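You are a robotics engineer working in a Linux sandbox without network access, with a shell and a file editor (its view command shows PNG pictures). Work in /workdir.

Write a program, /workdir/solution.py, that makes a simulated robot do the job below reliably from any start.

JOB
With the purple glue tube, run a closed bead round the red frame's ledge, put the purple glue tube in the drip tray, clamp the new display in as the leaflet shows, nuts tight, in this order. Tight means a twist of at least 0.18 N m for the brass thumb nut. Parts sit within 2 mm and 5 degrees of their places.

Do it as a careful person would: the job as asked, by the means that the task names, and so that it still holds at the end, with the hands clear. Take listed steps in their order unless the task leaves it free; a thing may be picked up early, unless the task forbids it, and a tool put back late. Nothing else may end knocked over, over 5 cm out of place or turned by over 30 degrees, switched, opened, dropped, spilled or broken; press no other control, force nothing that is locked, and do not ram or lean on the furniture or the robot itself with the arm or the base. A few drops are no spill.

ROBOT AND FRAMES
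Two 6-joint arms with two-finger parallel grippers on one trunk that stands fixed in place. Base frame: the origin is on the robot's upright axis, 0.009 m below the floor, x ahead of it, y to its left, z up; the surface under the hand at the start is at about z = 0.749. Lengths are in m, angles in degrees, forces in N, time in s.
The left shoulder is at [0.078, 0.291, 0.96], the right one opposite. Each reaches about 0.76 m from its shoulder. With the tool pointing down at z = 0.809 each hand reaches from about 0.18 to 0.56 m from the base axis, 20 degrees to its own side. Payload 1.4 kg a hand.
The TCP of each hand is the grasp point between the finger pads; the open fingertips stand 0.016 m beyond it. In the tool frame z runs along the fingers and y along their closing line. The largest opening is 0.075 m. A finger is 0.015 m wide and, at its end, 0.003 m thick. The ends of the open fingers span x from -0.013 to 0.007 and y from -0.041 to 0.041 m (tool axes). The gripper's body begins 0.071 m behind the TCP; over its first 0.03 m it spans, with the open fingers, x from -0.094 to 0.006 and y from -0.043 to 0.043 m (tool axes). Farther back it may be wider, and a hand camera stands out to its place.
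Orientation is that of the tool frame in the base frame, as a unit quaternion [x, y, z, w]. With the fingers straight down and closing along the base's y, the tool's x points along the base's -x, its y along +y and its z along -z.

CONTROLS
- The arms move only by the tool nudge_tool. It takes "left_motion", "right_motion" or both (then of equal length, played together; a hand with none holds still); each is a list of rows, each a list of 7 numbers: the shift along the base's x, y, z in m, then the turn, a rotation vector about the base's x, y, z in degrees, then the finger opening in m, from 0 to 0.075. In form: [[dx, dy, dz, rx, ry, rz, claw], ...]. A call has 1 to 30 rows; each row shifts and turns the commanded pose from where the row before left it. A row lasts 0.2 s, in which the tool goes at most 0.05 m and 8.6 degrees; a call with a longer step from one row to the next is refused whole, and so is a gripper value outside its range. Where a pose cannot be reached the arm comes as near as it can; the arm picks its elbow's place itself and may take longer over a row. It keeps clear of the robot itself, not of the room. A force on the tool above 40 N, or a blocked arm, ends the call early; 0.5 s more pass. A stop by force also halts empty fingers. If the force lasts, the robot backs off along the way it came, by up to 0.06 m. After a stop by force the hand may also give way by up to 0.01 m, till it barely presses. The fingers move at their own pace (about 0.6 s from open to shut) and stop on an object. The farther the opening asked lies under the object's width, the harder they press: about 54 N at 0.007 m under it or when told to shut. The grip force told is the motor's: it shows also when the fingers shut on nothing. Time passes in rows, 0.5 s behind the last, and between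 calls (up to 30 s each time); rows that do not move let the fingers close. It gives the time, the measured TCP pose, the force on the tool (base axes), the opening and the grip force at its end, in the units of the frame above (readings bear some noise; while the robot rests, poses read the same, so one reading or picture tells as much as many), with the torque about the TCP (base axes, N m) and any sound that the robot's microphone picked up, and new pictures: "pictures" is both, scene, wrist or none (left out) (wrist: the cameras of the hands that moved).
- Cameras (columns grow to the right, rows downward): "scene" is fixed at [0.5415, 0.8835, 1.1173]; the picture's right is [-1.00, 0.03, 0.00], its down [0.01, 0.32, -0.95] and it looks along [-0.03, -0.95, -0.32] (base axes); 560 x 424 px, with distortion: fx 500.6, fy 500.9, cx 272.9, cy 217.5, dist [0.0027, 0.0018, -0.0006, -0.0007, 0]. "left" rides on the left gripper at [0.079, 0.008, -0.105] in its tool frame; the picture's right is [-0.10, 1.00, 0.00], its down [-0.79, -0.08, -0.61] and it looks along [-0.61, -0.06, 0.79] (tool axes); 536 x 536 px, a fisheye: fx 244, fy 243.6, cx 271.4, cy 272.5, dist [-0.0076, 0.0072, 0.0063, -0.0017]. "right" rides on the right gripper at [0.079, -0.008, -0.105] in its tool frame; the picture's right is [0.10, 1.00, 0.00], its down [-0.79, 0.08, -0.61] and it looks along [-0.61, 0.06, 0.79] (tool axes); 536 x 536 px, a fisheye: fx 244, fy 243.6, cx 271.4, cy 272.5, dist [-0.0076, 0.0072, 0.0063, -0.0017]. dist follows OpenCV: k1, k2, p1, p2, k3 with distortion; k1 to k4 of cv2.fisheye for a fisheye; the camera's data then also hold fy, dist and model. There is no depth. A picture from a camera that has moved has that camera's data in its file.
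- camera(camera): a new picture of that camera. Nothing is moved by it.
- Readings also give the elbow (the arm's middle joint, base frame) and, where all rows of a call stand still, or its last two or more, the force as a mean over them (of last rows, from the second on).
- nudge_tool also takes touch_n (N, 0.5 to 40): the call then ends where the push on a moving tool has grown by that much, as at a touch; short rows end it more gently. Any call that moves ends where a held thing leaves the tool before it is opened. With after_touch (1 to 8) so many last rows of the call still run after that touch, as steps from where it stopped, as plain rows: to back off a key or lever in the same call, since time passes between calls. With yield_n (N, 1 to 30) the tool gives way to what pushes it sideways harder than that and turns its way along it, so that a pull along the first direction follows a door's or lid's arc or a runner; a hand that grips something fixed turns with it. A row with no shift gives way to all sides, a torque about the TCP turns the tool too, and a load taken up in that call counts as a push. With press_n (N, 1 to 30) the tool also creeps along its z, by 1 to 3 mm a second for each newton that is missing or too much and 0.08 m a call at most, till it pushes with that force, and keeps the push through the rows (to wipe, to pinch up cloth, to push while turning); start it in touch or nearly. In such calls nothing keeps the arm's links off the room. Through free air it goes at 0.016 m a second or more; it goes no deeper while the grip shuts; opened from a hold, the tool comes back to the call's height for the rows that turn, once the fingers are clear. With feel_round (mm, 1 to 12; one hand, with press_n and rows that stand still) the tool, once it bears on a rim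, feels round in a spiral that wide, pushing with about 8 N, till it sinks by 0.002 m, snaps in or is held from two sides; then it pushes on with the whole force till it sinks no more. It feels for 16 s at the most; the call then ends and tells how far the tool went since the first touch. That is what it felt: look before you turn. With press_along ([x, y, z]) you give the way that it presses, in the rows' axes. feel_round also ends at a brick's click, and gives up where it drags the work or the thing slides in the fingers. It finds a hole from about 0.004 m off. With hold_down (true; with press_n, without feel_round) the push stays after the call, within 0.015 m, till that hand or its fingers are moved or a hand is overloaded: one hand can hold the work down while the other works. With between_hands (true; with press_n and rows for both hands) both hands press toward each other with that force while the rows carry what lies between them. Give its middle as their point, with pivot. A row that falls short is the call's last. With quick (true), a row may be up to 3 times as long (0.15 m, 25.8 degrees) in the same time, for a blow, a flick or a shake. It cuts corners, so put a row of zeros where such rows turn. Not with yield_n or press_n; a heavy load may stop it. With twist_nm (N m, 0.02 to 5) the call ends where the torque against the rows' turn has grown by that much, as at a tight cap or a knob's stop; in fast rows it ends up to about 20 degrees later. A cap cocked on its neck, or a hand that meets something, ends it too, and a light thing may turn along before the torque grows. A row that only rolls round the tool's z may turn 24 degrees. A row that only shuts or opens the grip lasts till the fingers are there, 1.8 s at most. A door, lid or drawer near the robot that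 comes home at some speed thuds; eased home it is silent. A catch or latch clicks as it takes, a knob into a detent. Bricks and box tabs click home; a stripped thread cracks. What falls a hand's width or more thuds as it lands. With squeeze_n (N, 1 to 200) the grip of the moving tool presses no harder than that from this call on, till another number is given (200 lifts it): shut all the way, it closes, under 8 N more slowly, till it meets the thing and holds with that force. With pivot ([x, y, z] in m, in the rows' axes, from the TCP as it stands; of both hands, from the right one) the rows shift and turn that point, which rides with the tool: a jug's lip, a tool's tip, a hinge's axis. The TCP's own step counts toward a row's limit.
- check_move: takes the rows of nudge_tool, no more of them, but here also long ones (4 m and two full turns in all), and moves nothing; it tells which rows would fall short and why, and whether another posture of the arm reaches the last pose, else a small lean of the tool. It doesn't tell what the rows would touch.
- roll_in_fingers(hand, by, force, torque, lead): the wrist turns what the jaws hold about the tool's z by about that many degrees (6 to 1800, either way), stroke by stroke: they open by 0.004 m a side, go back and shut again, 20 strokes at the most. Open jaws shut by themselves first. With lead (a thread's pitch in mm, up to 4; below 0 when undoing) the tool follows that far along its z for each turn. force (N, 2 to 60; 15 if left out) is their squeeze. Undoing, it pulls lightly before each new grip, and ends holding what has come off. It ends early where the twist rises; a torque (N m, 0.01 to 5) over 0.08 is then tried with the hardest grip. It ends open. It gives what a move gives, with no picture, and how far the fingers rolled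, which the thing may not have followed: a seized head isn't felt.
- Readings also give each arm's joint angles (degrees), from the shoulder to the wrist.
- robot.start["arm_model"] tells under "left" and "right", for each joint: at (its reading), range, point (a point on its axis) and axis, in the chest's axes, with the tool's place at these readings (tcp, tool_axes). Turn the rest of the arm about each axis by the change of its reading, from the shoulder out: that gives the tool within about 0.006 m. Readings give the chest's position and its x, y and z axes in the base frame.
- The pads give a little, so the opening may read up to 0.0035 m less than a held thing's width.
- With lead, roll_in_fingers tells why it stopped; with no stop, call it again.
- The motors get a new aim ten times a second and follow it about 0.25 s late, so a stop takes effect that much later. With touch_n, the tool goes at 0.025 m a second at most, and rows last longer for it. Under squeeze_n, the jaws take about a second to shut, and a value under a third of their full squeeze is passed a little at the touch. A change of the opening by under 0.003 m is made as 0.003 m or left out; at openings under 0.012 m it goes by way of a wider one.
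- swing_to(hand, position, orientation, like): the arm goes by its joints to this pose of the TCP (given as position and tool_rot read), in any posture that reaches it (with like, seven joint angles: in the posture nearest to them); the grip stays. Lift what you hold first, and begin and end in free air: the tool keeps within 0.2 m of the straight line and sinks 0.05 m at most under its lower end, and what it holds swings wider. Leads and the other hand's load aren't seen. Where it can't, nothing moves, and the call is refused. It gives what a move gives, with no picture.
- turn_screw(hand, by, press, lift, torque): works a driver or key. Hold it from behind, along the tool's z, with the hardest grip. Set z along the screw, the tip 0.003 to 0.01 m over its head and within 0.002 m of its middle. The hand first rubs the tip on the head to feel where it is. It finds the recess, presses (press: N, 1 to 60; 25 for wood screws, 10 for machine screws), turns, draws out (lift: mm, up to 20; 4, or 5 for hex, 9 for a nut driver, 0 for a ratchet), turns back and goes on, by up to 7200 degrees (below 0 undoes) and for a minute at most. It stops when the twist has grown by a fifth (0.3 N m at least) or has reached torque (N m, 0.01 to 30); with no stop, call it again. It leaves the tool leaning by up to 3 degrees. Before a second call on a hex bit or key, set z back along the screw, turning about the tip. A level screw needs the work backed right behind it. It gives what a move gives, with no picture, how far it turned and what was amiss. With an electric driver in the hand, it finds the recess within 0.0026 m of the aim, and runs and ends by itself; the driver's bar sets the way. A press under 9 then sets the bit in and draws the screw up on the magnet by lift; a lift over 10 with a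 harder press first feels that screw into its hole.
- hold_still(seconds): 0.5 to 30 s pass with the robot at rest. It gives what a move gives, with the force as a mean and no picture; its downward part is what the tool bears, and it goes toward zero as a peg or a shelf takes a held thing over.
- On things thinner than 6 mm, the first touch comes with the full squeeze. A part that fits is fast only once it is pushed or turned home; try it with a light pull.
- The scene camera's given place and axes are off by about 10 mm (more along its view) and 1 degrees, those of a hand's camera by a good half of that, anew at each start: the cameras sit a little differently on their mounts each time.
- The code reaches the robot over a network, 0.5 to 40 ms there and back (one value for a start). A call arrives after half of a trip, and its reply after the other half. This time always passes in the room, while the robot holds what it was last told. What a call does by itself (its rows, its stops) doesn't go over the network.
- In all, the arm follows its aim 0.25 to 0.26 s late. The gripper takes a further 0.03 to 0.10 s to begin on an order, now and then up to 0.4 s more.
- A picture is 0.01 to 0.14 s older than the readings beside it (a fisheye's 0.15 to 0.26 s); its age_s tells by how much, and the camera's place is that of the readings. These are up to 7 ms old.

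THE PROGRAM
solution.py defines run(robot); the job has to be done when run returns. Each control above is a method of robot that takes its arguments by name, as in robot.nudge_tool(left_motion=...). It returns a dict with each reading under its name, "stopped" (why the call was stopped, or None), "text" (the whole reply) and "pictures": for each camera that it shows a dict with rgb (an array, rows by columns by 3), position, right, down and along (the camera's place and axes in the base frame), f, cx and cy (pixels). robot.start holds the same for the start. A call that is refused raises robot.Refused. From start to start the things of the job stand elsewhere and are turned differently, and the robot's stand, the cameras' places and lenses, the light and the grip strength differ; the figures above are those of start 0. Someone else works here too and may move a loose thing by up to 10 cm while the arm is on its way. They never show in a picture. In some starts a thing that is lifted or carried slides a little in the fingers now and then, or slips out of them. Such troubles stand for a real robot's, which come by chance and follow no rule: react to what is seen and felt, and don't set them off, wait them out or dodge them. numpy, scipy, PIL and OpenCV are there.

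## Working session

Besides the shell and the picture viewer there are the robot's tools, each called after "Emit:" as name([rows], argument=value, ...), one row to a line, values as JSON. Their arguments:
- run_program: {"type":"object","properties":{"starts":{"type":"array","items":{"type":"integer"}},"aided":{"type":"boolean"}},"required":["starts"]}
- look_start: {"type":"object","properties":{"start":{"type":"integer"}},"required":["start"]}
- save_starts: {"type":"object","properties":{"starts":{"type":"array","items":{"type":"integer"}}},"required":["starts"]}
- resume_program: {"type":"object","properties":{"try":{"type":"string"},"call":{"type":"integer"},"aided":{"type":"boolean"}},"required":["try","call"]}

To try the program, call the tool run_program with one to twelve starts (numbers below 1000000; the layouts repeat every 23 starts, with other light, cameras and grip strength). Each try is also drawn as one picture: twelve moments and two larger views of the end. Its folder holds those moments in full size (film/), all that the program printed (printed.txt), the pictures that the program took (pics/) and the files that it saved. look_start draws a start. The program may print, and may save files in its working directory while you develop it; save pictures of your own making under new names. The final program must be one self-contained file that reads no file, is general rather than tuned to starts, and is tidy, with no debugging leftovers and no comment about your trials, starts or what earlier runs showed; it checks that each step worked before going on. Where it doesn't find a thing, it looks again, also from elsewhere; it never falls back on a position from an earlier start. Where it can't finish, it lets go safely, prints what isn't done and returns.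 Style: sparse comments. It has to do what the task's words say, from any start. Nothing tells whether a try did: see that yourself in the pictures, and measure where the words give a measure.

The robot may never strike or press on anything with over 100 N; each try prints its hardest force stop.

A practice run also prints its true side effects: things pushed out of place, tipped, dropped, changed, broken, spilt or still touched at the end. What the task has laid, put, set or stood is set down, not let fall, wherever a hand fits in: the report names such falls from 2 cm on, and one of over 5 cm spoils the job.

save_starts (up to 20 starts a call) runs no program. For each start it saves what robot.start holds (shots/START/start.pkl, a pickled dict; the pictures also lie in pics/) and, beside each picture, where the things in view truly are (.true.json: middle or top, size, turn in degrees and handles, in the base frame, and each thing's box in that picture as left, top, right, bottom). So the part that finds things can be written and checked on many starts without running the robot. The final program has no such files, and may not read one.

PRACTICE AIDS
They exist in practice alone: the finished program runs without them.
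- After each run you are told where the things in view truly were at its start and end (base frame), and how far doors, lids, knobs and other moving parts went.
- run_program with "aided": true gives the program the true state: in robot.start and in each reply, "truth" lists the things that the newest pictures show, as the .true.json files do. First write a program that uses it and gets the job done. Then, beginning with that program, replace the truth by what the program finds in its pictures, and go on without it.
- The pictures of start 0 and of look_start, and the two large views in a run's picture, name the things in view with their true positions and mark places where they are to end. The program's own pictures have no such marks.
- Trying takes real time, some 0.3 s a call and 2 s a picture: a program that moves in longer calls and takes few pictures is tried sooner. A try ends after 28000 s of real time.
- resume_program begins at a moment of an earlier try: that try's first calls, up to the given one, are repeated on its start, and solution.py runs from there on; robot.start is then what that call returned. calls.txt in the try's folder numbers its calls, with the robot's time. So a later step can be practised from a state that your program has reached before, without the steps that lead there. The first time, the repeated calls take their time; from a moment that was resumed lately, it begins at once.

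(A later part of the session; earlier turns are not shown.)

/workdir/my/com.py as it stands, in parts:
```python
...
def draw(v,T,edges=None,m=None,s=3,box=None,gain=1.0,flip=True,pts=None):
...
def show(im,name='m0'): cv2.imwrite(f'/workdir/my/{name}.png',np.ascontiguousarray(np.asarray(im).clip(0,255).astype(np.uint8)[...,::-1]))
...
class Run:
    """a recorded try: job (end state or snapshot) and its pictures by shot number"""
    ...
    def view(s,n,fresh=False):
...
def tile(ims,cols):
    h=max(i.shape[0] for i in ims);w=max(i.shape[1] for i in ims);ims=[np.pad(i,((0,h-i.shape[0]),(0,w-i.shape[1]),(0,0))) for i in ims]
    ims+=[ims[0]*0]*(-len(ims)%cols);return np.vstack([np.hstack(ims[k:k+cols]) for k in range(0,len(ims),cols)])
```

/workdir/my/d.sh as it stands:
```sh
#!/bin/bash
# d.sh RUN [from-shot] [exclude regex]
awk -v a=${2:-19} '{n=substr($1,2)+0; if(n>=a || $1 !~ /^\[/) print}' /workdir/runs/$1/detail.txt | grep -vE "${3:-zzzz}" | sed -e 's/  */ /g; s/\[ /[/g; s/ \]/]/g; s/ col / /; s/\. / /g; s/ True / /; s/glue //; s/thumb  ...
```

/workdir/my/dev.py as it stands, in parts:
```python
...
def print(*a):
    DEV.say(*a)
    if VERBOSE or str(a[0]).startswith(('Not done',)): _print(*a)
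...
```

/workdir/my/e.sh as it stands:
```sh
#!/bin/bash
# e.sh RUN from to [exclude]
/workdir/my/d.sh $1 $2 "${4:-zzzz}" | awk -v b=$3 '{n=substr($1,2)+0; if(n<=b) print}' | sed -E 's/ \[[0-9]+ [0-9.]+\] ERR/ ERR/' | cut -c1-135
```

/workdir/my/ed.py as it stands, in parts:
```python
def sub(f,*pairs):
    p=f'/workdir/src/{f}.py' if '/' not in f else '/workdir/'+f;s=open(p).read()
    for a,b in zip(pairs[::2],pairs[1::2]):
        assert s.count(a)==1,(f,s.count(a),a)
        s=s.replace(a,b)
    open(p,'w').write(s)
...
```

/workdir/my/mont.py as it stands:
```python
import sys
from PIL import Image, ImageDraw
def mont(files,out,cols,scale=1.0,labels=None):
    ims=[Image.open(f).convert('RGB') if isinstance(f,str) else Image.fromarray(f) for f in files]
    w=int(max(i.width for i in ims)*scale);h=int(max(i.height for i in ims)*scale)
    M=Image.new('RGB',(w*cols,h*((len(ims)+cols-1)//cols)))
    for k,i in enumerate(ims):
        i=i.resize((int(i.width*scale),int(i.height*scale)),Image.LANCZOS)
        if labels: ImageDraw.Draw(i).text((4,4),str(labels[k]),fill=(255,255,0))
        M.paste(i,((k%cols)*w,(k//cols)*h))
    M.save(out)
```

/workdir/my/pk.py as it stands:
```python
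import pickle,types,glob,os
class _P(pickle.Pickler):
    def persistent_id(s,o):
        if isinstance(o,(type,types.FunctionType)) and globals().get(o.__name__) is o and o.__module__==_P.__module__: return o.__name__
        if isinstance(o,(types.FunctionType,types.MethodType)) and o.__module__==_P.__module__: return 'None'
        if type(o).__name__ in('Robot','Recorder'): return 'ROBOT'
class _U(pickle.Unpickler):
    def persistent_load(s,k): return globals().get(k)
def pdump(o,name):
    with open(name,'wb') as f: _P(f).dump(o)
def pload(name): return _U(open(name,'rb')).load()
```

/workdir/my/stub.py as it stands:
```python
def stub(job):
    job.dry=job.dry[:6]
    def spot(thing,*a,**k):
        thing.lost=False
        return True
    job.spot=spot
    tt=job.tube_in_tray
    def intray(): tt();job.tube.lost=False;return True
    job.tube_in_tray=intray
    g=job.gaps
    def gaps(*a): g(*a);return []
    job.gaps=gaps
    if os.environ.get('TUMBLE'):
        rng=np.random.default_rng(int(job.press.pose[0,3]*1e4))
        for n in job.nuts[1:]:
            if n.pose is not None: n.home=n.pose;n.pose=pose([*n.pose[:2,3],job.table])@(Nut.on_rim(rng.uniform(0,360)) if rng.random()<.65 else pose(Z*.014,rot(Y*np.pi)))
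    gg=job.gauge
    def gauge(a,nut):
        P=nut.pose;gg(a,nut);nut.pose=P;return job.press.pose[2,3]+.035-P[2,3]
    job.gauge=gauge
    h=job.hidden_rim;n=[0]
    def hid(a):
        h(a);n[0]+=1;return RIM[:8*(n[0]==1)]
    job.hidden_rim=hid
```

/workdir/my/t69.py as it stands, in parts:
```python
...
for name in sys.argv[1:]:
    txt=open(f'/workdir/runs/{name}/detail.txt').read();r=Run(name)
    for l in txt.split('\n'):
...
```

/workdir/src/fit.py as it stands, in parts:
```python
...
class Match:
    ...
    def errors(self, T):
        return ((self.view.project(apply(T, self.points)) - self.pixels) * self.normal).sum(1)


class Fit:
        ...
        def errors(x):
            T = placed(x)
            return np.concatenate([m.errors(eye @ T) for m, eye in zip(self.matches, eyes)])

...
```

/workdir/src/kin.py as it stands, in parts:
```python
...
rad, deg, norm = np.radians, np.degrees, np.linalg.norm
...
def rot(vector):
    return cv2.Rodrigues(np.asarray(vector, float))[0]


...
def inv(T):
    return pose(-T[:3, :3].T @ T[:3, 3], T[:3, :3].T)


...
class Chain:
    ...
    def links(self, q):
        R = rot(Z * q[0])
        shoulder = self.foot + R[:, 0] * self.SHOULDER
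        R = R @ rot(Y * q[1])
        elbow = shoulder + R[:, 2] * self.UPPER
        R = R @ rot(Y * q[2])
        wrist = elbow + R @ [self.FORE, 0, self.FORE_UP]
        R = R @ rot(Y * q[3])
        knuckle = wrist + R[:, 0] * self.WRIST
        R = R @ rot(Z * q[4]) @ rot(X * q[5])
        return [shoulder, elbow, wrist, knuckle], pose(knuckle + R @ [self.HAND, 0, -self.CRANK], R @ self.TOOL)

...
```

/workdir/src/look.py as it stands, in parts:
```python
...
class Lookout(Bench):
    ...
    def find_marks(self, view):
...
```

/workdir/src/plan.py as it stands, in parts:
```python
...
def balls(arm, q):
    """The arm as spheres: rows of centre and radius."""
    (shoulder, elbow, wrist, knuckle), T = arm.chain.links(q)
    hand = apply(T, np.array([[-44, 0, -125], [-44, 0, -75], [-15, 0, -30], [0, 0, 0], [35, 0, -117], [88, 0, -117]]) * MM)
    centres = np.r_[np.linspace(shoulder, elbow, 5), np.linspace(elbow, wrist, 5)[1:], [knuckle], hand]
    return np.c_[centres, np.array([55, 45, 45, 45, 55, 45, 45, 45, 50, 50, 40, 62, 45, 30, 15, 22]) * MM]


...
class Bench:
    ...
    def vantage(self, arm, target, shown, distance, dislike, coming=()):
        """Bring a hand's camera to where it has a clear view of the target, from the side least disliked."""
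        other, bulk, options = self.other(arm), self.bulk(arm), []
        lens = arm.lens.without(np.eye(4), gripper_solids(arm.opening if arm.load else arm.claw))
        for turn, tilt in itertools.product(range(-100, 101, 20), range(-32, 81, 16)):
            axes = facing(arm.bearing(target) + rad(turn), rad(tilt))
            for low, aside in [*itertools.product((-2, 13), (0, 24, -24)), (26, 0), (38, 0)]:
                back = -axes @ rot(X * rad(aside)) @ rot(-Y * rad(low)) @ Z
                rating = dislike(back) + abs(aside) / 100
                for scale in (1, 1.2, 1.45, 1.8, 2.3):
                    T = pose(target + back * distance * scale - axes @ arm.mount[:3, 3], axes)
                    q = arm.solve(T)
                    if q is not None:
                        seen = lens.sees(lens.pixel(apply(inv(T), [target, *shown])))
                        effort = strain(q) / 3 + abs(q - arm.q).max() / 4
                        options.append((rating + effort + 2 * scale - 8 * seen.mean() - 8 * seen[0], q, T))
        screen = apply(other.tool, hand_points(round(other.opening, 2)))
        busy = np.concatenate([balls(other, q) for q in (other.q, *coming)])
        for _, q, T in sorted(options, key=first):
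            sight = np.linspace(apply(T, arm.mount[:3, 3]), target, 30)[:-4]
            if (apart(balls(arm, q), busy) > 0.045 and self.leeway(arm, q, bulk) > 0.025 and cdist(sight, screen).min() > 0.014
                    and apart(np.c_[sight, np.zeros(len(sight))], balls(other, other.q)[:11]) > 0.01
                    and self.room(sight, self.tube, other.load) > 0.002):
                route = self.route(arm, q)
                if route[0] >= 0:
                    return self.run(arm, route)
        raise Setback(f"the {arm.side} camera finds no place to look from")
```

```bash
cd /workdir && ls runs/042_start0 runs/042_start0/film | tr '\n' ' '; my/e.sh 042_start0 183 213 "frame |refit" | cut -c1-200; grep ">>" runs/042_start{0,13}/detail.txt | cut -c1-330
```

```text
runs/042_start0: calls.txt detail.txt end.pkl film film.png pics printed.txt s0.pkl s1.pkl s10.pkl s11.pkl s12.pkl s13.pkl s14.pkl s2.pkl s3.pkl s4.pkl s5.pkl s6.pkl s7.pkl s8.pkl s9.pkl solution.py  runs/042_start0/film: 00_0s.png 01_75s.png 02_137s.png 03_269s.png 04_529s.png 05_733s.png 06_1009s.png 07_1250s.png 08_1709s.png 09_2335s.png 10_2588s.png 11_3002s.png [183] anchor right 736 0.76 [0 0 -0.]
[184] WEAK left 439 0.48 [-0.5 -0.5 -0.1]
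[184] measure6 nut 64 0.60 d [-0.8 -0.6 0.1 -0 0.5 -0.] at [-51.3 64.7 36.4 -0 1.5 76.3] ERR [1.8 1 -0.6]
[184] align [2.8 2.3 0.7 0.5 -0.8 -0.3]
[185] anchor right 747 0.77 [-0.1 -0.1 0.1]
[186] WEAK left 433 0.47 [-1.5 1.7 0.7]
[186] measure8 nut 57 0.53 d [0.3 2.2 -0.2 -0.4 1 0.] at [-52 69.9 37.2 0.9 1.9 76.4] ERR [0.3 5 0.2]
[186] align [3.3 -8.2 -0.2 0.1 -1.3 -0.3]
[187] anchor right 742 0.77 [0 0 0.]
[188] WEAK left 449 0.49 [0.6 -0.4 -0.2]
[188] measure8 nut 71 0.60 d [-0.1 0.2 -0 -0.1 0.2 0.] at [-49.3 65.8 36.8 0.1 1.4 76.2] ERR [0.5 4.8 -0.2]
[188] align [-1.4 0.5 0.3 0.4 -0.8 -0.2]
[189] anchor right 737 0.77 [0 -0 -0.]
[190] WEAK left 452 0.50 [-0 0 -0.2]
[190] measure8 nut 67 0.57 d [0.3 -0.5 -0.1 -0.2 0.2 0.] at [-49.5 65.7 37.1 0.1 0.8 76.9] ERR [1.2 4.7 0.1]
[190] align [-0.9 0.7 -0.1 0.2 -0.4 -0.4]
[191] anchor right 740 0.77 [-0 0.1 -0.]
[192] WEAK left 449 0.50 [0.6 -0.2 0.4]
[192] measure8 nut 71 0.60 d [-0.1 -1.6 0 -0.2 0.1 -0.] at [-47.2 63.8 35.2 -0.6 0.6 77.3] ERR [1.5 2.6 -0.8]
[192] nut at [2.6 -2.5 0.2]
[192] >> left hand out of reach, approached as far as the arm can: row 2 (row 2: the arm would meet the other arm; short by 0.005 m and
[192] Setback: a move of the left arm was cut short (out of reach).
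[192] choose nut left cost 0.1 q False
[192] bring cost 0.1 [-37 27 35 -8 47 -48.]
[193] anchor right 774 0.78 [0.1 0.1 0.5]
[194] WEAK left 431 0.48 [0.2 -0.6 -1.4]
[194] measure2 nut 86 0.67 d [-1.5 -1 0.1 -0 -0.1 -0.] at [-51.6 64.6 52.7 -0.1 -0.7 75.3] ERR [1.2 1.8 -1.3]
[195] anchor right 756 0.77 [0 -0 -0.]
[196] WEAK left 441 0.49 [0.2 -0.6 1.5]
[196] measure4 nut 70 0.63 d [0.2 0.2 -0 -0.1 -0.1 0.] at [-50.1 66.2 42.5 -0.3 0 74.9] ERR [1 1.2 -0.5]
[197] anchor right 749 0.78 [-0.1 0.1 -0.1]
[198] WEAK left 466 0.50 [-0.6 0.9 -0.6]
[198] measure6 nut 71 0.66 d [0.2 0.1 -0 -0.2 -0.1 0.] at [-50.5 67.1 35.9 -0.1 0.5 74.8] ERR [0.6 2.1 -1.1]
[198] align [0.7 -2.3 1.4 0.2 -0.2 0.]
[199] anchor right 762 0.79 [0.1 -0.2 0.]
[200] WEAK left 442 0.47 [-0.6 0.4 0.4]
[200] measure8 nut 68 0.62 d [0.3 0 0 -0.2 -0.1 0.] at [-50.7 66.5 37.3 0 0.7 74.2] ERR [0.3 2.5 0.3]
[200] align [1.3 -1.1 -0.3 0.2 -0.4 0.2]
[201] anchor right 762 0.79 [-0 0 0.]
[202] WEAK left 453 0.48 [-0.7 0.3 0.1]
[202] measure8 nut 68 0.60 d [0.5 0.1 -0 -0.2 -0 0.] at [-50.1 66.1 37.6 0.2 0.8 73.5] ERR [0.9 3.1 -0.4]
[202] align [0.2 -0.2 -0.7 0.1 -0.5 0.3]
[203] anchor right 744 0.78 [-0.1 0.2 0.1]
[204] WEAK left 446 0.48 [1.4 -0.5 -0.1]
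[204] measure8 nut 73 0.60 d [0 -0.2 0 -0.2 -0.1 0.] at [-46.5 65 35.1 -1.4 0.4 74.4] ERR [2.3 2 -0.9]
[204] nut at [3.3 -1.3 0.1]
[204] Setback: the nut missed its stud.
[204] choose nut left cost 0.1 q False
[204] bring cost 0.1 [-6 25 39 -16 -45 42.]
[204] >> the left forearm leant on something, up to 5 N
[205] anchor right 748 0.75 [0.5 0.7 -0.7]
[206] anchor left 584 0.55 [-0.1 0.2 0.3]
[206] measure2 nut 71 0.55 d [-1 2.8 -0.2 0.1 -0.5 -0.] at [-51.9 69.8 50.2 0.3 -0.1 -14.7] ERR [0.6 -0.2 -1.8]
[207] anchor right 735 0.75 [-0 0 0.]
[208] anchor left 589 0.60 [0.1 0 0.]
[208] measure4 nut 66 0.52 d [0.2 0.3 0 -0 -0.3 0.] at [-48.8 66.5 42.5 -0.1 -0.3 -14.9] ERR [1.3 0.4 -1.5]
[209] anchor right 715 0.74 [0 -0 -0.]
[210] anchor left 588 0.61 [-0 -0.1 -0.1]
[210] measure6 nut 62 0.48 d [0.3 0.3 0 -0.1 -0.7 0.] at [-49.8 66.1 36.7 -0.1 -0.6 -15.2] ERR [1.2 1.1 -1.3]
[210] align [-0.5 -0.2 0.4 0.2 0.4 0.]
[211] anchor right 717 0.75 [-0.1 0.2 -0.1]
[212] anchor left 565 0.62 [0.1 -0.3 -0.1]
[212] measure8 nut 67 0.52 d [-0.2 -0.1 0.3 -0.1 -0.7 0.] at [-49 65.7 33.2 0 -1.7 -15.6] ERR [0.9 0.6 -0.9]
[212] nut at [1 -0.4 -1.8]
[212] Setback: the nut missed its stud.
[212] choose nut left cost 0.1 q False
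[212] bring cost 0.1 [-35 26 35 -8 45 -47.]
[213] anchor right 767 0.77 [-0.7 -0.1 -0.2]
runs/042_start0/detail.txt:[192]    >> left hand out of reach, approached as far as the arm can: row 2 (row 2: the arm would meet the other arm; short by 0.005 m and 0.0 degrees)
runs/042_start0/detail.txt:[204]    >> the left forearm leant on something, up to 5 N
runs/042_start13/detail.txt:[90]    >> right hand out of reach, approached as far as the arm can: row 20 (row 20: the arm would meet the other arm; short by 0.024 m and 3.0 degrees)
runs/042_start13/detail.txt:[94]    >> left hand out of reach, approached as far as the arm can: row 2 (row 2: the arm would meet the other arm; short by 0.005 m and 1.0 degrees)
```

```bash
cd /workdir && sed -n 40,80p my/com.py; cat > my/aa.py <<'E'
import sys; sys.path.insert(0,'my')
from com import *
import re
# closest approach of the arms over a run
for name in sys.argv[1:]:
    job=Run(name,'end').job
    ev=sorted([(l[2]['clock'],i,l[3],l[0]) for i,a in enumerate(job.arms) for l in a.log if not isinstance(l[0],str)],key=lambda e:e[0])
    shots=[]
    for a in job.arms:
        t=0
        for l in a.log:
            if isinstance(l[0],str): shots.append((t,l[4]))
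            else: t=l[2]['clock']
    q=[None,None];out=[]
    for t,i,qq,path in ev:
        q[i]=qq
        if q[0] is None or q[1] is None: continue
        b=balls(job.arms[1-i],q[1-i]);best=(1,)
        for p in (*path[::2],path[-1]):
            a=balls(job.arms[i],p);D=cdist(a[:,:3],b[:,:3])-a[:,3:]-b[:,3]
            best=min(best,(D.min(),np.unravel_index(D.argmin(),D.shape)))
        if best[0]<.046: out.append((round(t),'LR'[i],round(best[0]*1000),tuple(map(int,best[1]))))
    print(name,len(ev));last=None
    for o in out:
        if last is None or abs(o[2]-last[2])>6 or o[0]-last[0]>100: print(' ',o,end='');last=o
    print()
E
python3 my/aa.py 042_start0 042_start13 042_start14; grep -n "leant\|meet" runs/042_start{0,13}/calls.txt | cut -c1-200; head -3 runs/042_start0/calls.txt | cut -c1-200
```

```text
    for p in uv2: dot(p,(255,255,0),1.5)
    return im[::-1,::-1].copy() if flip and v.fisheye else im
def nominal(side):
    s=1 if side=='left' else -1
    A=np.array([[-.0977*s,.9952,0],[-.7872,-.0772*s,-.612],[-.609,-.0598*s,.791]]).T
    return pose((.0795,.0078*s,-.105),rot(rotvec(A)))
def toolpose(o,side): return pose(o[side+'_position'],Rotation.from_quat(o[side+'_tool_rot']).as_matrix())
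def mounts(st): return {s:find_mount(View(st['pictures'][s]),s,toolpose(st,s),st[s+'_opening'])[0] for s in['left','right']}
def balance(v):
    c=np.median(v.rgb[455:490,255:290].reshape(-1,3),0);c=v.rgb[455:490,255:290].reshape(-1,3).mean(0)
    v.rgb=v.rgb*(c.mean()/c).astype(np.float32);return c
def loadrun(name,f='log.pkl'):
    st,d,r=pload(f'/workdir/runs/{name}/{f}')
    V={}
    for side in d:
        V[side]=[]
        for l in d[side]['log']:
            if isinstance(l[0],str):
                v=View(l[-1]['pictures'][side]);v.q,v.aim,v.tool,v.opening=l[1:5];v.H=d[side]['mount'];v.C=v.tool@v.H;v.truth=l[-1].get('truth');v.side=side
                hide(v,inv(v.H),gripper_solids(v.opening));V[side].append(v)
    return st,d,r,V
def locate(v,press,edges=None,wide=True):
    f=max((Fit([(v,v.C)],PRESS_EDGES if edges is None else edges,press@pose(d),(20,20,20,5,5,5),(16,8,4,2),press) for d in [(0,0,0),(0,.015,0),(0,-.015,0),(.012,0,0),(-.012,0,0)][:5 if wide else 1]),key=lambda f:f.count)
    v.P=inv(f.pose)@v.C;v.fit=f
    return v.P
def side_ortho(v,T,w,z0,z1,res):
    # T object->camera; plane through the object's z axis facing the camera
    e=inv(T)[:3,3];u=unit(np.cross(Z,e))
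    a,z=np.meshgrid(np.arange(-w/2,w/2+res/2,res),np.arange(z1,z0-res/2,-res))
    im=np.clip(v.sample(v.rgb,v.project(apply(T,a[...,None]*u+z[...,None]*Z)),cv2.INTER_CUBIC),0,255)
    return im
def grid(im,x0,y0,res,step=.005,sx=1,sy=-1):
    im=np.ascontiguousarray(im.clip(0,255).astype(np.uint8));h,w=im.shape[:2]
    for k in range(-200,200):
        x=int(round((k*step-x0)/res*sx));y=int(round((k*step-y0)/res*sy))
        if 0<=x<w: im[::6,x]=(0,255,255);cv2.putText(im,'%g'%round(k*step*1000),(x-6,h-4),0,.35,(255,255,0))
        if 0<=y<h: im[y,::6]=(0,255,255);cv2.putText(im,'%g'%round(k*step*1000),(0,y-2),0,.35,(255,255,0))
    return im
from scipy.spatial import cKDTree
def curve(v,T,edges):
    eye=inv(T)[:3,3]
042_start0 1409
  (291, 'R', 44, (11, 15))  (488, 'R', 43, (11, 15))  (1752, 'L', 45, (9, 11))  (1853, 'L', 38, (11, 12))
042_start13 506

042_start14 1236
  (620, 'R', 42, (11, 13))
1 3.1 s nudge_tool
2 6.7 s nudge_tool
3 8.4 s nudge_tool
```

```bash
cd /workdir && cat > my/ab.py <<'E'
import sys; sys.path.insert(0,'my')
from com import *
import glob
rows=[]
for name in [p.split('/')[-1] for p in sorted(glob.glob('runs/04[0-2]_*'))]:
    try: job=pload(f'runs/{name}/end.pkl')
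    except Exception as e: continue
    ev=sorted([(l[2]['clock'],i,l[3],l[0]) for i,a in enumerate(job.arms) for l in a.log if not isinstance(l[0],str)],key=lambda e:e[0])
    shots={}
    for a in job.arms:
        t=0
        for l in a.log:
            if isinstance(l[0],str): shots[l[4]]=t
            else: t=l[2]['clock']
    bad=[(int(l[1:l.index(']')]),l.split('>>')[1][:12],l[-45:-1]) for l in open(f'runs/{name}/detail.txt') if '>>' in l and ('meet' in l or 'leant' in l)]
    q=[None,None];out=[]
    for t,i,qq,path in ev:
        q[i]=qq
        if q[0] is None or q[1] is None: continue
        b=balls(job.arms[1-i],q[1-i]);best=(1,)
        for p in (*path[::3],path[-1]):
            a=balls(job.arms[i],p);D=cdist(a[:,:3],b[:,:3])-a[:,3:]-b[:,3]
            if i: D=D.T
            best=min(best,(D.min(),tuple(map(int,np.unravel_index(D.argmin(),D.shape)))))
        out.append((round(best[0]*1000),best[1],round(t),'LR'[i]))
    print(name,min(out))
    for s,w,z in bad:
        t0=max(v for k,v in shots.items() if k<=s);t1=max(v for k,v in shots.items() if k<=s+2)
        print('   ',s,w,z,min([o for o in out if t0-1<=o[2]<=t1+1] or [0]))
E
python3 my/ab.py
```

```text
040_start0 (40, (15, 13), 305, 'R')
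040_start11 (32, (8, 12), 444, 'L')
040_start16 (46, (6, 12), 233, 'L')
    38  left hand o other arm; short by 0.006 m and 0.0 degrees) (46, (6, 12), 233, 'L')
040_start17 (49, (8, 11), 307, 'L')
040_start18 (141, (11, 11), 318, 'L')
040_start21 (41, (11, 12), 214, 'L')
040_start5 (50, (11, 13), 208, 'L')
040_start8 (43, (15, 13), 517, 'R')
041_start0 (44, (15, 11), 479, 'R')
041_start17 (34, (13, 11), 1758, 'R')
041_start18 (47, (11, 11), 155, 'R')
041_start22 (47, (15, 13), 191, 'L')
041_start4 (69, (11, 15), 220, 'L')
041_start8 (36, (11, 11), 1791, 'R')
042_start0 (38, (11, 12), 1853, 'L')
    192  left hand o other arm; short by 0.005 m and 0.0 degrees) (45, (9, 11), 1752, 'L')
    204  the left fo e left forearm leant on something, up to 5 N (42, (11, 11), 1807, 'L')
042_start12 (28, (11, 11), 777, 'R')
042_start13 (51, (13, 11), 550, 'R')
    90  right hand  other arm; short by 0.024 m and 3.0 degrees) (63, (4, 9), 610, 'R')
    94  left hand o other arm; short by 0.005 m and 1.0 degrees) (67, (4, 9), 622, 'L')
042_start14 (43, (13, 11), 620, 'R')
042_start17 (32, (8, 11), 1555, 'L')
042_start18 (47, (11, 8), 1078, 'L')
042_start19 (40, (8, 11), 296, 'R')
042_start8 (55, (15, 11), 316, 'R')
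```

```bash
cd /workdir && sed -n 80,140p my/com.py | grep -A40 "class Run"; cat > my/ac.py <<'E'
import sys; sys.path.insert(0,'my')
from com import *
for name,t0 in (('042_start13',610),('042_start13',622),('042_start0',1752),('042_start0',1807),('040_start16',233)):
    job=pload(f'runs/{name}/end.pkl');B=[]
    for a in job.arms:
        l=[l for l in a.log if not isinstance(l[0],str) and l[2]['clock']<t0+.6][-1]
        q=l[0][-1] if l[2]['clock']>t0-.6 else l[3]
        B.append(balls(a,q));print(name,a.side,deg(q).round(),round(l[1]*1000),deg(a.errors[:6]).round(1),(a.errors[6:9]*1000).round())
    a,b=B;D=cdist(a[:,:3],b[:,:3]);E=D-a[:,3:]-b[:,3]
    print('  ',[(int(i),int(j),round(D[i,j]*1000),round(E[i,j]*1000)) for i,j in zip(*np.unravel_index(E.argsort(axis=None)[:7],E.shape))])
E
python3 my/ac.py
```

```text
042_start13 left [-18.  52. -26.  62.   1. -89.] 0 [ 2.8  0.6 -0.2  1.2 -1.7  2.1] [ -2. -19.   6.]
042_start13 right [ 65.  31.  -9.  63. -48.  80.] 43 [ 2.8  0.5 -0.  -3.4 -0.5  1.6] [  5. -22.   9.]
   [(4, 9, 168, 63), (4, 8, 172, 67), (3, 9, 173, 78), (5, 9, 174, 79), (6, 11, 189, 82), (5, 11, 189, 82), (4, 10, 183, 88)]
042_start13 left [-18.  53. -25.  60.   0. -89.] 0 [ 2.8  0.6 -0.2  1.2 -1.7  2.1] [ -2. -19.   6.]
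042_start13 right [ 65.  30.  -9.  64. -46.  79.] 43 [ 2.8  0.5 -0.  -3.4 -0.5  1.6] [  5. -22.   9.]
   [(4, 9, 172, 67), (4, 8, 178, 73), (3, 9, 178, 83), (5, 9, 178, 83), (5, 11, 191, 84), (6, 11, 191, 84), (4, 10, 185, 90)]
042_start0 left [-37.  23.  30.   0.  48. -51.] 0 [ 0.5  0.9 -0.6  1.9  0.5  0.6] [  5. -15.   4.]
042_start0 right [ 30.  37. -23.  61.  26. -51.] 38 [ 0.4  0.1  0.1 -4.   0.9 -2.3] [-11. -13.   8.]
   [(9, 11, 157, 45), (11, 12, 157, 50), (11, 11, 175, 51), (10, 11, 159, 57), (9, 12, 152, 57), (11, 13, 151, 59), (10, 12, 147, 62)]
042_start0 left [-35.  16.  28.   7.  46. -46.] 0 [ 0.5  0.9 -0.6  1.9  0.5  0.6] [  5. -15.   4.]
042_start0 right [ 29.  37. -23.  61.  26. -51.] 38 [ 0.4  0.1  0.1 -4.   0.9 -2.3] [-11. -13.   8.]
   [(11, 11, 166, 42), (9, 11, 164, 52), (10, 11, 159, 57), (11, 12, 164, 57), (11, 13, 168, 76), (10, 12, 164, 79), (9, 12, 175, 80)]
040_start16 left [-40.  58. -15.  15.  42.  58.] 31 [-1.1  0.2  0.1  1.3  0.1 -1.2] [17.  1.  1.]
040_start16 right [ 59.  -6.  14.  53. -17.  30.] 75 [-1.1  0.1  0.   1.2  0.3  0.7] [6. 2. 2.]
   [(6, 12, 136, 46), (6, 11, 153, 46), (5, 11, 155, 48), (6, 13, 131, 56), (5, 12, 148, 58), (7, 12, 151, 61), (4, 11, 180, 63)]
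```

```bash
cd /workdir && cat my/ed.py; python3 - <<'E'
import sys; sys.path.insert(0,'my')
from ed import *
sub('kin','''        wrist = elbow + R @ [self.FORE, 0, self.FORE_UP]
''','''        crook = elbow + R[:, 2] * self.FORE_UP
        wrist = crook + R[:, 0] * self.FORE
''','[shoulder, elbow, wrist, knuckle], pose','[shoulder, elbow, crook, wrist, knuckle], pose')
sub('plan','(shoulder, elbow, wrist, knuckle), T','(shoulder, elbow, crook, wrist, knuckle), T',
'np.linspace(shoulder, elbow, 5), np.linspace(elbow, wrist, 5)[1:], [knuckle]','np.linspace(shoulder, elbow, 4), np.linspace(crook, wrist, 5), [knuckle]',
'[55, 45, 45, 45, 55, 45, 45, 45, 50, 50,','[55, 50, 50, 55, 45, 45, 45, 45, 50, 50,')
E
python3 my/ac.py | grep '\[('; python3 my/ab.py | cut -c1-100
```

```text
def sub(f,*pairs):
    p=f'/workdir/src/{f}.py' if '/' not in f else '/workdir/'+f;s=open(p).read()
    for a,b in zip(pairs[::2],pairs[1::2]):
        assert s.count(a)==1,(f,s.count(a),a)
        s=s.replace(a,b)
    open(p,'w').write(s)
def put(f,start,end,new):
    p=f'/workdir/src/{f}.py' if '/' not in f else '/workdir/'+f;s=open(p).read();assert s.count(start)==1,(s.count(start),start);a=s.index(start);b=s.index(end,a+1) if end else len(s)
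    open(p,'w').write(s[:a]+new+s[b:])
   [(3, 9, 168, 63), (3, 8, 172, 67), (4, 8, 172, 77), (2, 9, 180, 80), (3, 10, 183, 88), (5, 8, 185, 90), (3, 11, 210, 93)]
   [(3, 9, 172, 67), (3, 8, 178, 73), (4, 8, 176, 81), (2, 9, 185, 85), (3, 10, 185, 90), (3, 11, 211, 94), (5, 8, 191, 96)]
   [(9, 11, 157, 45), (11, 12, 157, 50), (11, 11, 175, 51), (10, 11, 159, 57), (9, 12, 152, 57), (11, 13, 151, 59), (10, 12, 147, 62)]
   [(11, 11, 166, 42), (9, 11, 164, 52), (10, 11, 159, 57), (11, 12, 164, 57), (11, 13, 168, 76), (10, 12, 164, 79), (9, 12, 175, 80)]
   [(5, 11, 140, 33), (6, 11, 145, 38), (6, 12, 135, 45), (4, 11, 160, 53), (5, 12, 146, 56), (6, 13, 136, 61), (7, 12, 151, 61)]
040_start0 (40, (15, 13), 305, 'R')
040_start11 (32, (8, 12), 444, 'L')
040_start16 (33, (5, 11), 233, 'L')
    38  left hand o other arm; short by 0.006 m and 0.0 degrees) (33, (5, 11), 233, 'L')
040_start17 (49, (8, 11), 307, 'L')
040_start18 (141, (11, 11), 318, 'L')
040_start21 (41, (11, 12), 214, 'L')
040_start5 (50, (11, 13), 208, 'L')
040_start8 (43, (15, 13), 517, 'R')
041_start0 (44, (15, 11), 479, 'R')
041_start17 (34, (13, 11), 1758, 'R')
041_start18 (47, (11, 11), 155, 'R')
041_start22 (47, (15, 13), 191, 'L')
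041_start4 (69, (11, 15), 220, 'L')
041_start8 (36, (11, 11), 1791, 'R')
042_start0 (38, (11, 12), 1853, 'L')
    192  left hand o other arm; short by 0.005 m and 0.0 degrees) (45, (9, 11), 1752, 'L')
    204  the left fo e left forearm leant on something, up to 5 N (42, (11, 11), 1807, 'L')
042_start12 (28, (11, 11), 777, 'R')
042_start13 (51, (13, 11), 550, 'R')
    90  right hand  other arm; short by 0.024 m and 3.0 degrees) (63, (3, 9), 610, 'R')
    94  left hand o other arm; short by 0.005 m and 1.0 degrees) (67, (3, 9), 622, 'L')
042_start14 (43, (13, 11), 620, 'R')
042_start17 (32, (8, 11), 1555, 'L')
042_start18 (47, (11, 8), 1078, 'L')
042_start19 (40, (8, 11), 296, 'R')
042_start8 (55, (15, 11), 316, 'R')
```

View /workdir/runs/042_start0/film/08_1709s.png

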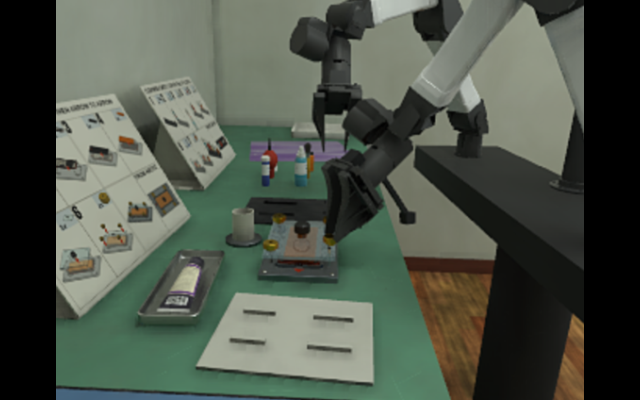

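```bash
cd /workdir && python3 - <<'E'
import sys; sys.path.insert(0,'my')
from ed import *
sub('kin','''        R = R @ rot(Z * q[4]) @ rot(X * q[5])
''','''        motor = knuckle + R[:, 2] * 0.06
        R = R @ rot(Z * q[4]) @ rot(X * q[5])
''','[shoulder, elbow, crook, wrist, knuckle], pose','[shoulder, elbow, crook, wrist, motor, knuckle], pose')
sub('plan','(shoulder, elbow, crook, wrist, knuckle), T','(shoulder, elbow, crook, wrist, motor, knuckle), T',
'np.linspace(crook, wrist, 5), [knuckle]','np.linspace(crook, wrist, 4), [motor, knuckle]',
'[55, 50, 50, 55, 45, 45, 45, 45, 50, 50,','[55, 50, 50, 55, 45, 45, 45, 50, 50, 50,')
E
python3 my/ac.py | grep '\[('; python3 my/ab.py | cut -c1-100; grep -n "balls(" src/*.py | grep "\[" | cut -c1-170
```

```text
   [(3, 8, 111, 6), (2, 8, 135, 35), (4, 8, 139, 44), (5, 8, 145, 50), (3, 9, 168, 63), (3, 7, 172, 67), (4, 7, 172, 77)]
   [(3, 8, 114, 9), (2, 8, 139, 39), (4, 8, 138, 43), (5, 8, 146, 51), (3, 9, 172, 67), (3, 7, 178, 73), (4, 7, 176, 81)]
   [(8, 11, 105, -7), (8, 12, 117, 22), (9, 11, 157, 45), (8, 10, 135, 45), (11, 12, 157, 50), (11, 11, 175, 51), (8, 13, 132, 52)]
   [(8, 11, 129, 17), (11, 11, 166, 42), (9, 11, 164, 52), (8, 10, 142, 52), (10, 11, 159, 57), (11, 12, 164, 57), (8, 12, 157, 62)]
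   [(5, 11, 139, 32), (5, 12, 139, 49), (6, 12, 143, 53), (4, 11, 160, 53), (6, 11, 162, 55), (4, 8, 157, 62), (6, 13, 137, 62)]
040_start0 (40, (15, 13), 305, 'R')
040_start11 (-7, (8, 13), 444, 'L')
040_start16 (32, (5, 11), 233, 'L')
    38  left hand o other arm; short by 0.006 m and 0.0 degrees) (32, (5, 11), 233, 'L')
040_start17 (6, (8, 13), 307, 'L')
040_start18 (123, (8, 11), 315, 'L')
040_start21 (6, (8, 13), 1534, 'L')
040_start5 (50, (11, 13), 208, 'L')
040_start8 (24, (3, 8), 515, 'R')
041_start0 (25, (8, 11), 562, 'R')
041_start17 (25, (11, 8), 1760, 'R')
041_start18 (32, (8, 11), 161, 'R')
041_start22 (47, (15, 13), 191, 'L')
041_start4 (58, (8, 15), 210, 'L')
041_start8 (5, (3, 8), 2362, 'R')
042_start0 (-7, (8, 11), 1752, 'L')
    192  left hand o other arm; short by 0.005 m and 0.0 degrees) (-7, (8, 11), 1752, 'L')
    204  the left fo e left forearm leant on something, up to 5 N (6, (8, 11), 1804, 'L')
042_start12 (28, (11, 11), 777, 'R')
042_start13 (6, (3, 8), 610, 'R')
    90  right hand  other arm; short by 0.024 m and 3.0 degrees) (6, (3, 8), 610, 'R')
    94  left hand o other arm; short by 0.005 m and 1.0 degrees) (9, (3, 8), 622, 'L')
042_start14 (34, (13, 8), 1726, 'R')
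042_start17 (5, (8, 5), 1475, 'L')
042_start18 (32, (12, 8), 1078, 'L')
042_start19 (30, (8, 11), 315, 'L')
042_start8 (55, (15, 11), 316, 'R')
src/look.py:17:        joints = balls(other, other.q)[[4, 8, 10], :3]
src/plan.py:76:        if q is None or self.trunk.distance(balls(arm, q)[8:, :3]) < 0.06:
src/plan.py:95:                   self.trunk.distance(balls(arm, q)[8:, :3]) - 0.05, apart(balls(arm, q), balls(other, other.q)) - 0.02)
src/plan.py:182:        busy = np.concatenate([balls(other, q) for q in (other.q, *coming)])
src/plan.py:186:                    and apart(np.c_[sight, np.zeros(len(sight))], balls(other, other.q)[:11]) > 0.01
```

```bash
cd /workdir && python3 - <<'E'
import sys; sys.path.insert(0,'my')
from ed import *
sub('look','[[4, 8, 10], :3]','[[4, 7, 8, 10], :3]')
sub('plan','balls(arm, q)[8:, :3]) < 0.06','balls(arm, q)[7:, :3]) < 0.06','balls(arm, q)[8:, :3]) - 0.05','balls(arm, q)[7:, :3]) - 0.05','busy) > 0.045','busy) > 0.05')
E
cat > my/wk.py <<'E'
import sys; sys.path.insert(0,'my')
from com import *
r=Run(sys.argv[1],sys.argv[2]);job=r.job;ims=[]
for n in map(int,sys.argv[3:]):
    v=r.view(n);f=job.find_marks(v);print(f.count,f.support)
    ims.append(draw(v,inv(v.pose)@f.pose,job.marks,f.matches[0],2,380))
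show(tile(ims,2))
E
grep -n "def tile\|def show\|def crop\|class Run" -A6 my/com.py | head -50; python3 my/wk.py 042_start0 s11 190
```

```text
160:def show(im,name='m0'): cv2.imwrite(f'/workdir/my/{name}.png',np.ascontiguousarray(np.asarray(im).clip(0,255).astype(np.uint8)[...,::-1]))
161-class DEV:
162-    shots=0;tries=3
163-    say=staticmethod(lambda *a:None);tell=staticmethod(lambda *a:None)
164:class Run:
165-    """a recorded try: job (end state or snapshot) and its pictures by shot number"""
166-    def __init__(s,name,snap='end'):
167-        import glob
168-        s.dir=glob.glob(f'/workdir/runs/{name}')[0];s.job=pload(f'{s.dir}/end.pkl');s.looks={}
169-        for a in s.job.arms:
170-            for l in a.log:
--
190:def crop(v,T,edges=None,box=100,s=3,pts=None,gain=1.):
191-    return draw(v,inv(v.pose)@T,edges,box=box,s=s,pts=pts if edges is not None or pts is not None else np.zeros((1,3)),gain=gain)
192:def tile(ims,cols):
193-    h=max(i.shape[0] for i in ims);w=max(i.shape[1] for i in ims);ims=[np.pad(i,((0,h-i.shape[0]),(0,w-i.shape[1]),(0,0))) for i in ims]
194-    ims+=[ims[0]*0]*(-len(ims)%cols);return np.vstack([np.hstack(ims[k:k+cols]) for k in range(0,len(ims),cols)])
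452 0.49291166848418755
```

View /workdir/my/m0.png

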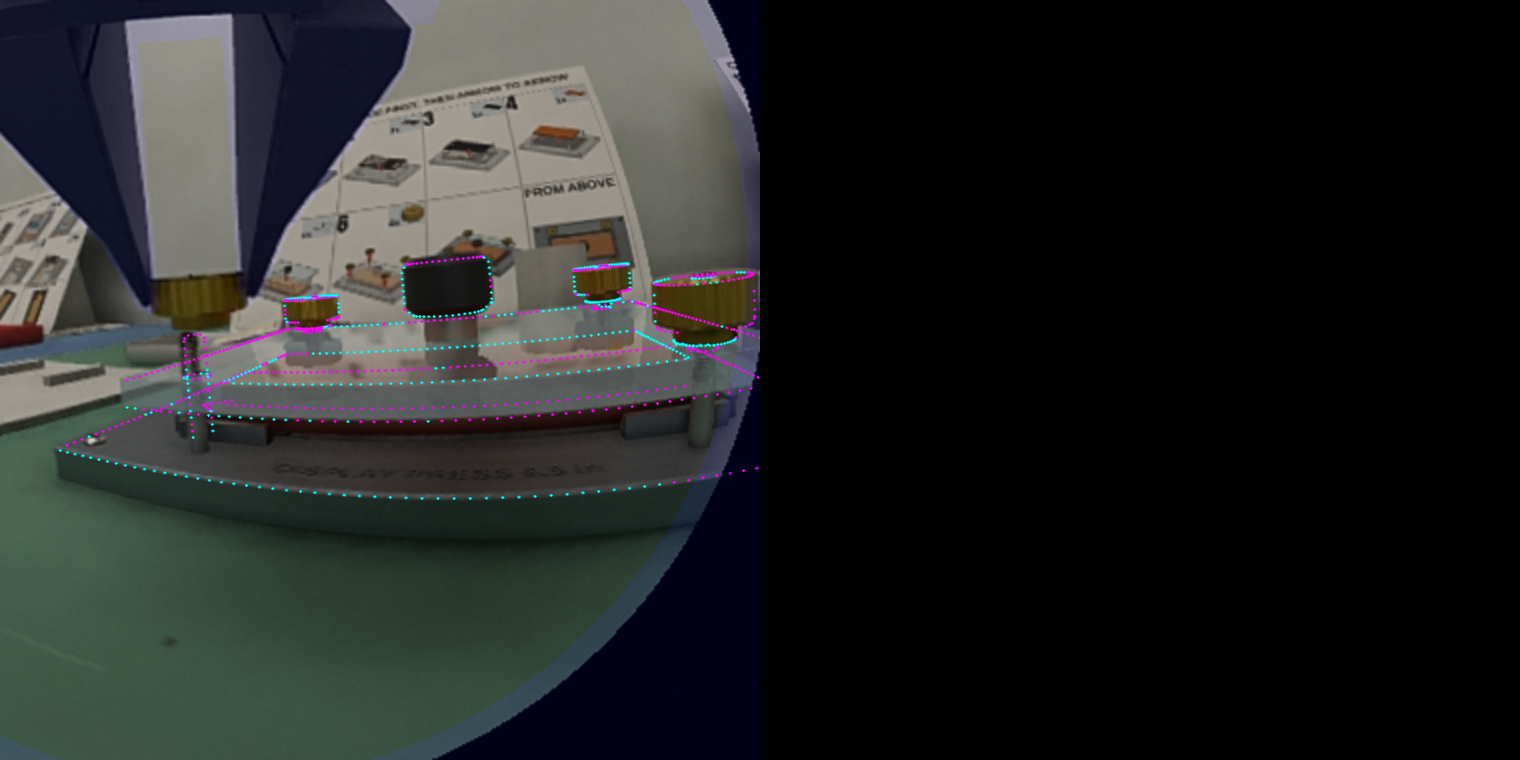

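```bash
cd /workdir && cat my/t3.py; cat my/smoke.py | head -60
```

```text
from com import *
import re,glob,os
np.set_printoptions(precision=1)
Thing.hand=None
def fm2(self,view):
    for thing in self.things:
        if thing.hand and not thing.lost and thing not in self.fitted:
            view = view.without(thing.pose, thing.solids)
    P=self.press.pose;sp=(5,5,5,1,1,1)
    fit=Fit([view], self.marks, P, sp, (6,3,2), P)
    if fit.support>.75: return fit
    fit=max([fit,*(Fit([view], self.marks, moved(P, s), sp, (10,6,3,2), P) for s in NEARBY)],key=counted)
    for _ in range(3):
        b=max((Fit([view],self.marks,moved(fit.pose,s*.002),sp,(2.5,2,2),P) for s in np.r_[np.eye(3),-np.eye(3)]),key=counted)
        if b.count<1.02*fit.count: break
        fit=b
    return fit
def variants(j):
    return dict(all=lambda v:Job.find_marks(j,v),pol=lambda v:fm2(j,v))
for name in sys.argv[1:]:
    R=Run(name,'s5');j=R.job;L=open(R.dir+'/detail.txt').read().split('\n');n0=j.shots
    0 and print(name,'plate truth',[(n,*(apply(inv(j.press.pose),t[0][0])*1000-[0,0,17.2]).round().tolist()) for n in range(n0,max(R.looks),12) if (t:=R.true('clear',n))])
    for vn,marks in [x for x in variants(j).items() if x[0] in os.environ.get('V','pad').split(',')]:
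        j.find_marks=marks;j.fitted=j.fitted[:3];E=[];S=[];W=[]
        for nut in j.nuts: nut.stud=None
        for a in j.arms: a.local=a.local*0
        for l in L:
            if (m:=re.match(r'\[(\d+)\] == step \d+ thumb nut (\d) onto its stud True',l)): j.nuts[int(m[2])-1].stud=int(m[2])-1
            if (m:=re.match(r'\[(\d+)\] == step \d+ thumb nut (\d) down to the plate True',l)): k=int(m[2])-1;j.nuts[k].pose=j.press.pose@pose(STUDS[k]-Z*.011);j.fitted.append(j.nuts[k])
            if (m:=re.match(r'\[(\d+)\] (anchor|WEAK)',l)) and int(m[1])>n0:
                n=int(m[1]);v=R.view(n);a=[x for x in j.arms if x.side==v.arm.side][0]
                a.local=a.local*math.exp(-abs(a.q-v.q).max()/rad(30)) if abs(a.q-v.q).max()>rad(8) else a.local
                a.q=v.q;a.play=(v.q[0]-a.PLAY,v.q[0]+a.PLAY);v.pose=a.tool@a.mount
                f=j.find_marks(v);a.pin(sighting(v,f),j.press.pose);v.pose=a.tool@a.mount;S.append((f.count,f.support))
                c=[t[0] for t in R.true('nut',n) if t[0][2]>j.table+.03]
                if c:
                    c=min(c,key=lambda p:norm(p-v.pose[:3,3]));g=max((Nut().match([v],pose(c-Z*.007+s*.5),(3,3,1,3,3,.01),prior=pose(c-Z*.007)) for s in NEARBY),key=counted)
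                    if g.support>.55: E.append(norm(np.cross(apply(g.pose,Z*.007)-c,unit(c-v.pose[:3,3])))*1000);W.append((E[-1],n,v,j.marks(apply(inv(j.press.pose),v.pose[:3,3]))))
        print(' ',vn,len(E),'err',np.percentile(E,[50,80,95,100]),'count',np.percentile([s[0] for s in S],[0,10,50]),'sup',100*np.percentile([s[1] for s in S],[0,10,50]))
        W.sort(key=lambda w:-w[0]);print('   ',[(w[1],round(float(w[0]),1)) for w in W[:12]])
        show(tile([crop(w[2],j.press.pose,w[3],box=None,s=1) for w in W[:4:2]],2),'w'+name)
# whole job on a stand-in robot with stubbed vision: catches crashes and planning gaps
exec(open('/workdir/my/com.py').read())
import os,json,glob;os.makedirs(f'/tmp/smoke{sys.argv[1]}',exist_ok=True);os.chdir(f'/tmp/smoke{sys.argv[1]}')
VERBOSE=0;exec(open('/workdir/my/dev.py').read());DEV.tries=1
RealFit=Fit;seenfit=set()
class Fit:
    def __init__(s,views,edges,guess,spread,reaches=(6,3,2),prior=None):
        key=(sys._getframe(1).f_lineno,sys._getframe(2).f_lineno,sys._getframe(3).f_lineno)
        if key not in seenfit: seenfit.add(key);RealFit(views,edges,guess,spread,reaches[:1],prior)
        s.pose=guess if prior is None else prior;s.count=300;s.support=.95;s.cover=np.eye(6)*1e-8;s.matches=[]
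Thing.coloured=lambda *a:True
class Sim:
    class Refused(Exception): pass
    def __init__(s,st):
        s.start=st;s.ch={k:Chain(k,st) for k in('left','right')};s.q={k:c.joints(st) for k,c in s.ch.items()};s.c=dict(s.q);s.aim={k:toolpose(st,k) for k in s.q};s.op={k:.075 for k in s.q};s.t=0;s.sq=200
    def reply(s):
        r={'clock':s.t,'stopped':None,'text':'clock: 0'}
        for k,q in s.q.items():
            T=s.ch[k].forward(q);r.update({k+'_position':T[:3,3].tolist(),k+'_tool_rot':Rotation.from_matrix(T[:3,:3]).as_quat().tolist(),k+'_joint angles':np.insert(deg(q*s.ch[k].sign)+[0,0,90,0,90,0],2,0).tolist(),k+'_opening':s.op[k],k+'_finger_force':s.sq*.87,k+'_moment':[0,0,.6*(s.sq>=40 and s.op[k]<.03 and s.turned)],k+'_contact_force':[0,0,0]})
        return r
    turned=False
    def nudge_tool(s,**kw):
        s.sq=kw.get('squeeze_n',s.sq)
        for k in s.q:
            rows=kw.get(k+'_motion')
            if not rows: continue
            assert len(rows)<=30;json.dumps(kw)
            for r in rows+[[0]*6+rows[-1][6:]]*3:
                assert norm(r[:3])<=.05 and norm(r[3:6])<=8.6 and 0<=r[6]<=.075,r
                A=s.aim[k];s.aim[k]=pose(A[:3,3]+r[:3],rot(rad(r[3:6]))@A[:3,:3]);c=s.ch[k].inverse(s.aim[k]);s.c[k]=s.c[k]+.7*(c-s.c[k])
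                m=s.c[k]-Friction.USUAL[0];s.q[k]=np.clip(s.q[k],m-Friction.USUAL[1]+(JOINTS==0)*Arm.PLAY,m+Friction.USUAL[1]-(JOINTS==0)*Arm.PLAY)
            s.t+=.2*len(rows)+.5;a=s.job.arms[k=='right'];th=min((t for t in s.job.things if hasattr(t,'width')),key=lambda t:t.distance(a.tool[None,:3,3])+.005*(t in s.job.fitted[:3]))
            s.op[k]=max(rows[-1][6],((a.load or th).width-.001)*(rows[-1][6]<.01));s.turned=abs(sum(r[5] for r in rows))>4 or s.turned and rows[-1][6]<.01
        return s.reply()
    def swing_to(s,hand,position,orientation,like): s.aim[hand]=pose(position,Rotation.from_quat(orientation).as_matrix());return s.reply()
    def hold_still(s,seconds): s.t+=seconds;return s.reply()
    def camera(s,camera): return {'pictures':s.start['pictures']}
def world(s):
    st=pickle.load(open(f'/workdir/shots/{s}/start.pkl','rb'));rb=Sim(st);T=[]
    for f in sorted(glob.glob(f'/workdir/shots/{s}/pics/*.true.json')):
        d=json.load(open(f));T+=d if isinstance(d,list) else d['things']
    job=rb.job=Job(rb);tr={t['name']:t for t in T}
    def put(th,t,h,dy): th.pose=pose(np.array(t.get('centre',t.get('top')))-Z*h,rot(Z*rad(t['yaw']+dy)));th.lost=False
    put(job.press,tr['red frame'],.004,180);put(job.tube,tr['purple glue tube'],.0765,0);put(job.stand,tr['purple glue tube'],.0885,0);put(job.tray,tr['drip'],.004,0)
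    put(job.display,tr['new display'],.0015,180);put(job.pad,tr['rubber press pad'],.004,90);put(job.plate,tr['clear press plate'],.0172,90)
    N={tuple(t['centre']):t for t in T if 'nut' in t['name']}
    for n,t in zip(job.nuts,N.values()): put(n,t,.007,0)
    job.table=job.press.pose[2,3]+TABLE_Z
    for a in job.arms: job.park(a)
    job.floor=job.table+.006;g=job.ground=Ground.__new__(Ground);g.bare=Ground.GRID[...,0]>job.press.pose[0,3]-.17;g.dull=g.bare&False
    def spot(thing,*a,**k): thing.lost=False;return True
    job.spot=spot
    for a in job.arms: a.calibrate=lambda m:None
    if 'stub' in globals(): stub(job)
    return job
if os.path.exists('/workdir/my/stub.py'): exec(open('/workdir/my/stub.py').read())
def recorded(name):
    R=Run(name,'s0');job=R.job;k=int(name.split('start')[1]);st=pickle.load(open(f'/workdir/shots/{k if k<32 else k%23}/start.pkl','rb'));rb=Sim(st);rb.job=job
    if getattr(job,'ground',None) is None: job.ground=Ground([R.view(n,True) for n in range(1,19)],job.table)
    for a in job.arms:
```

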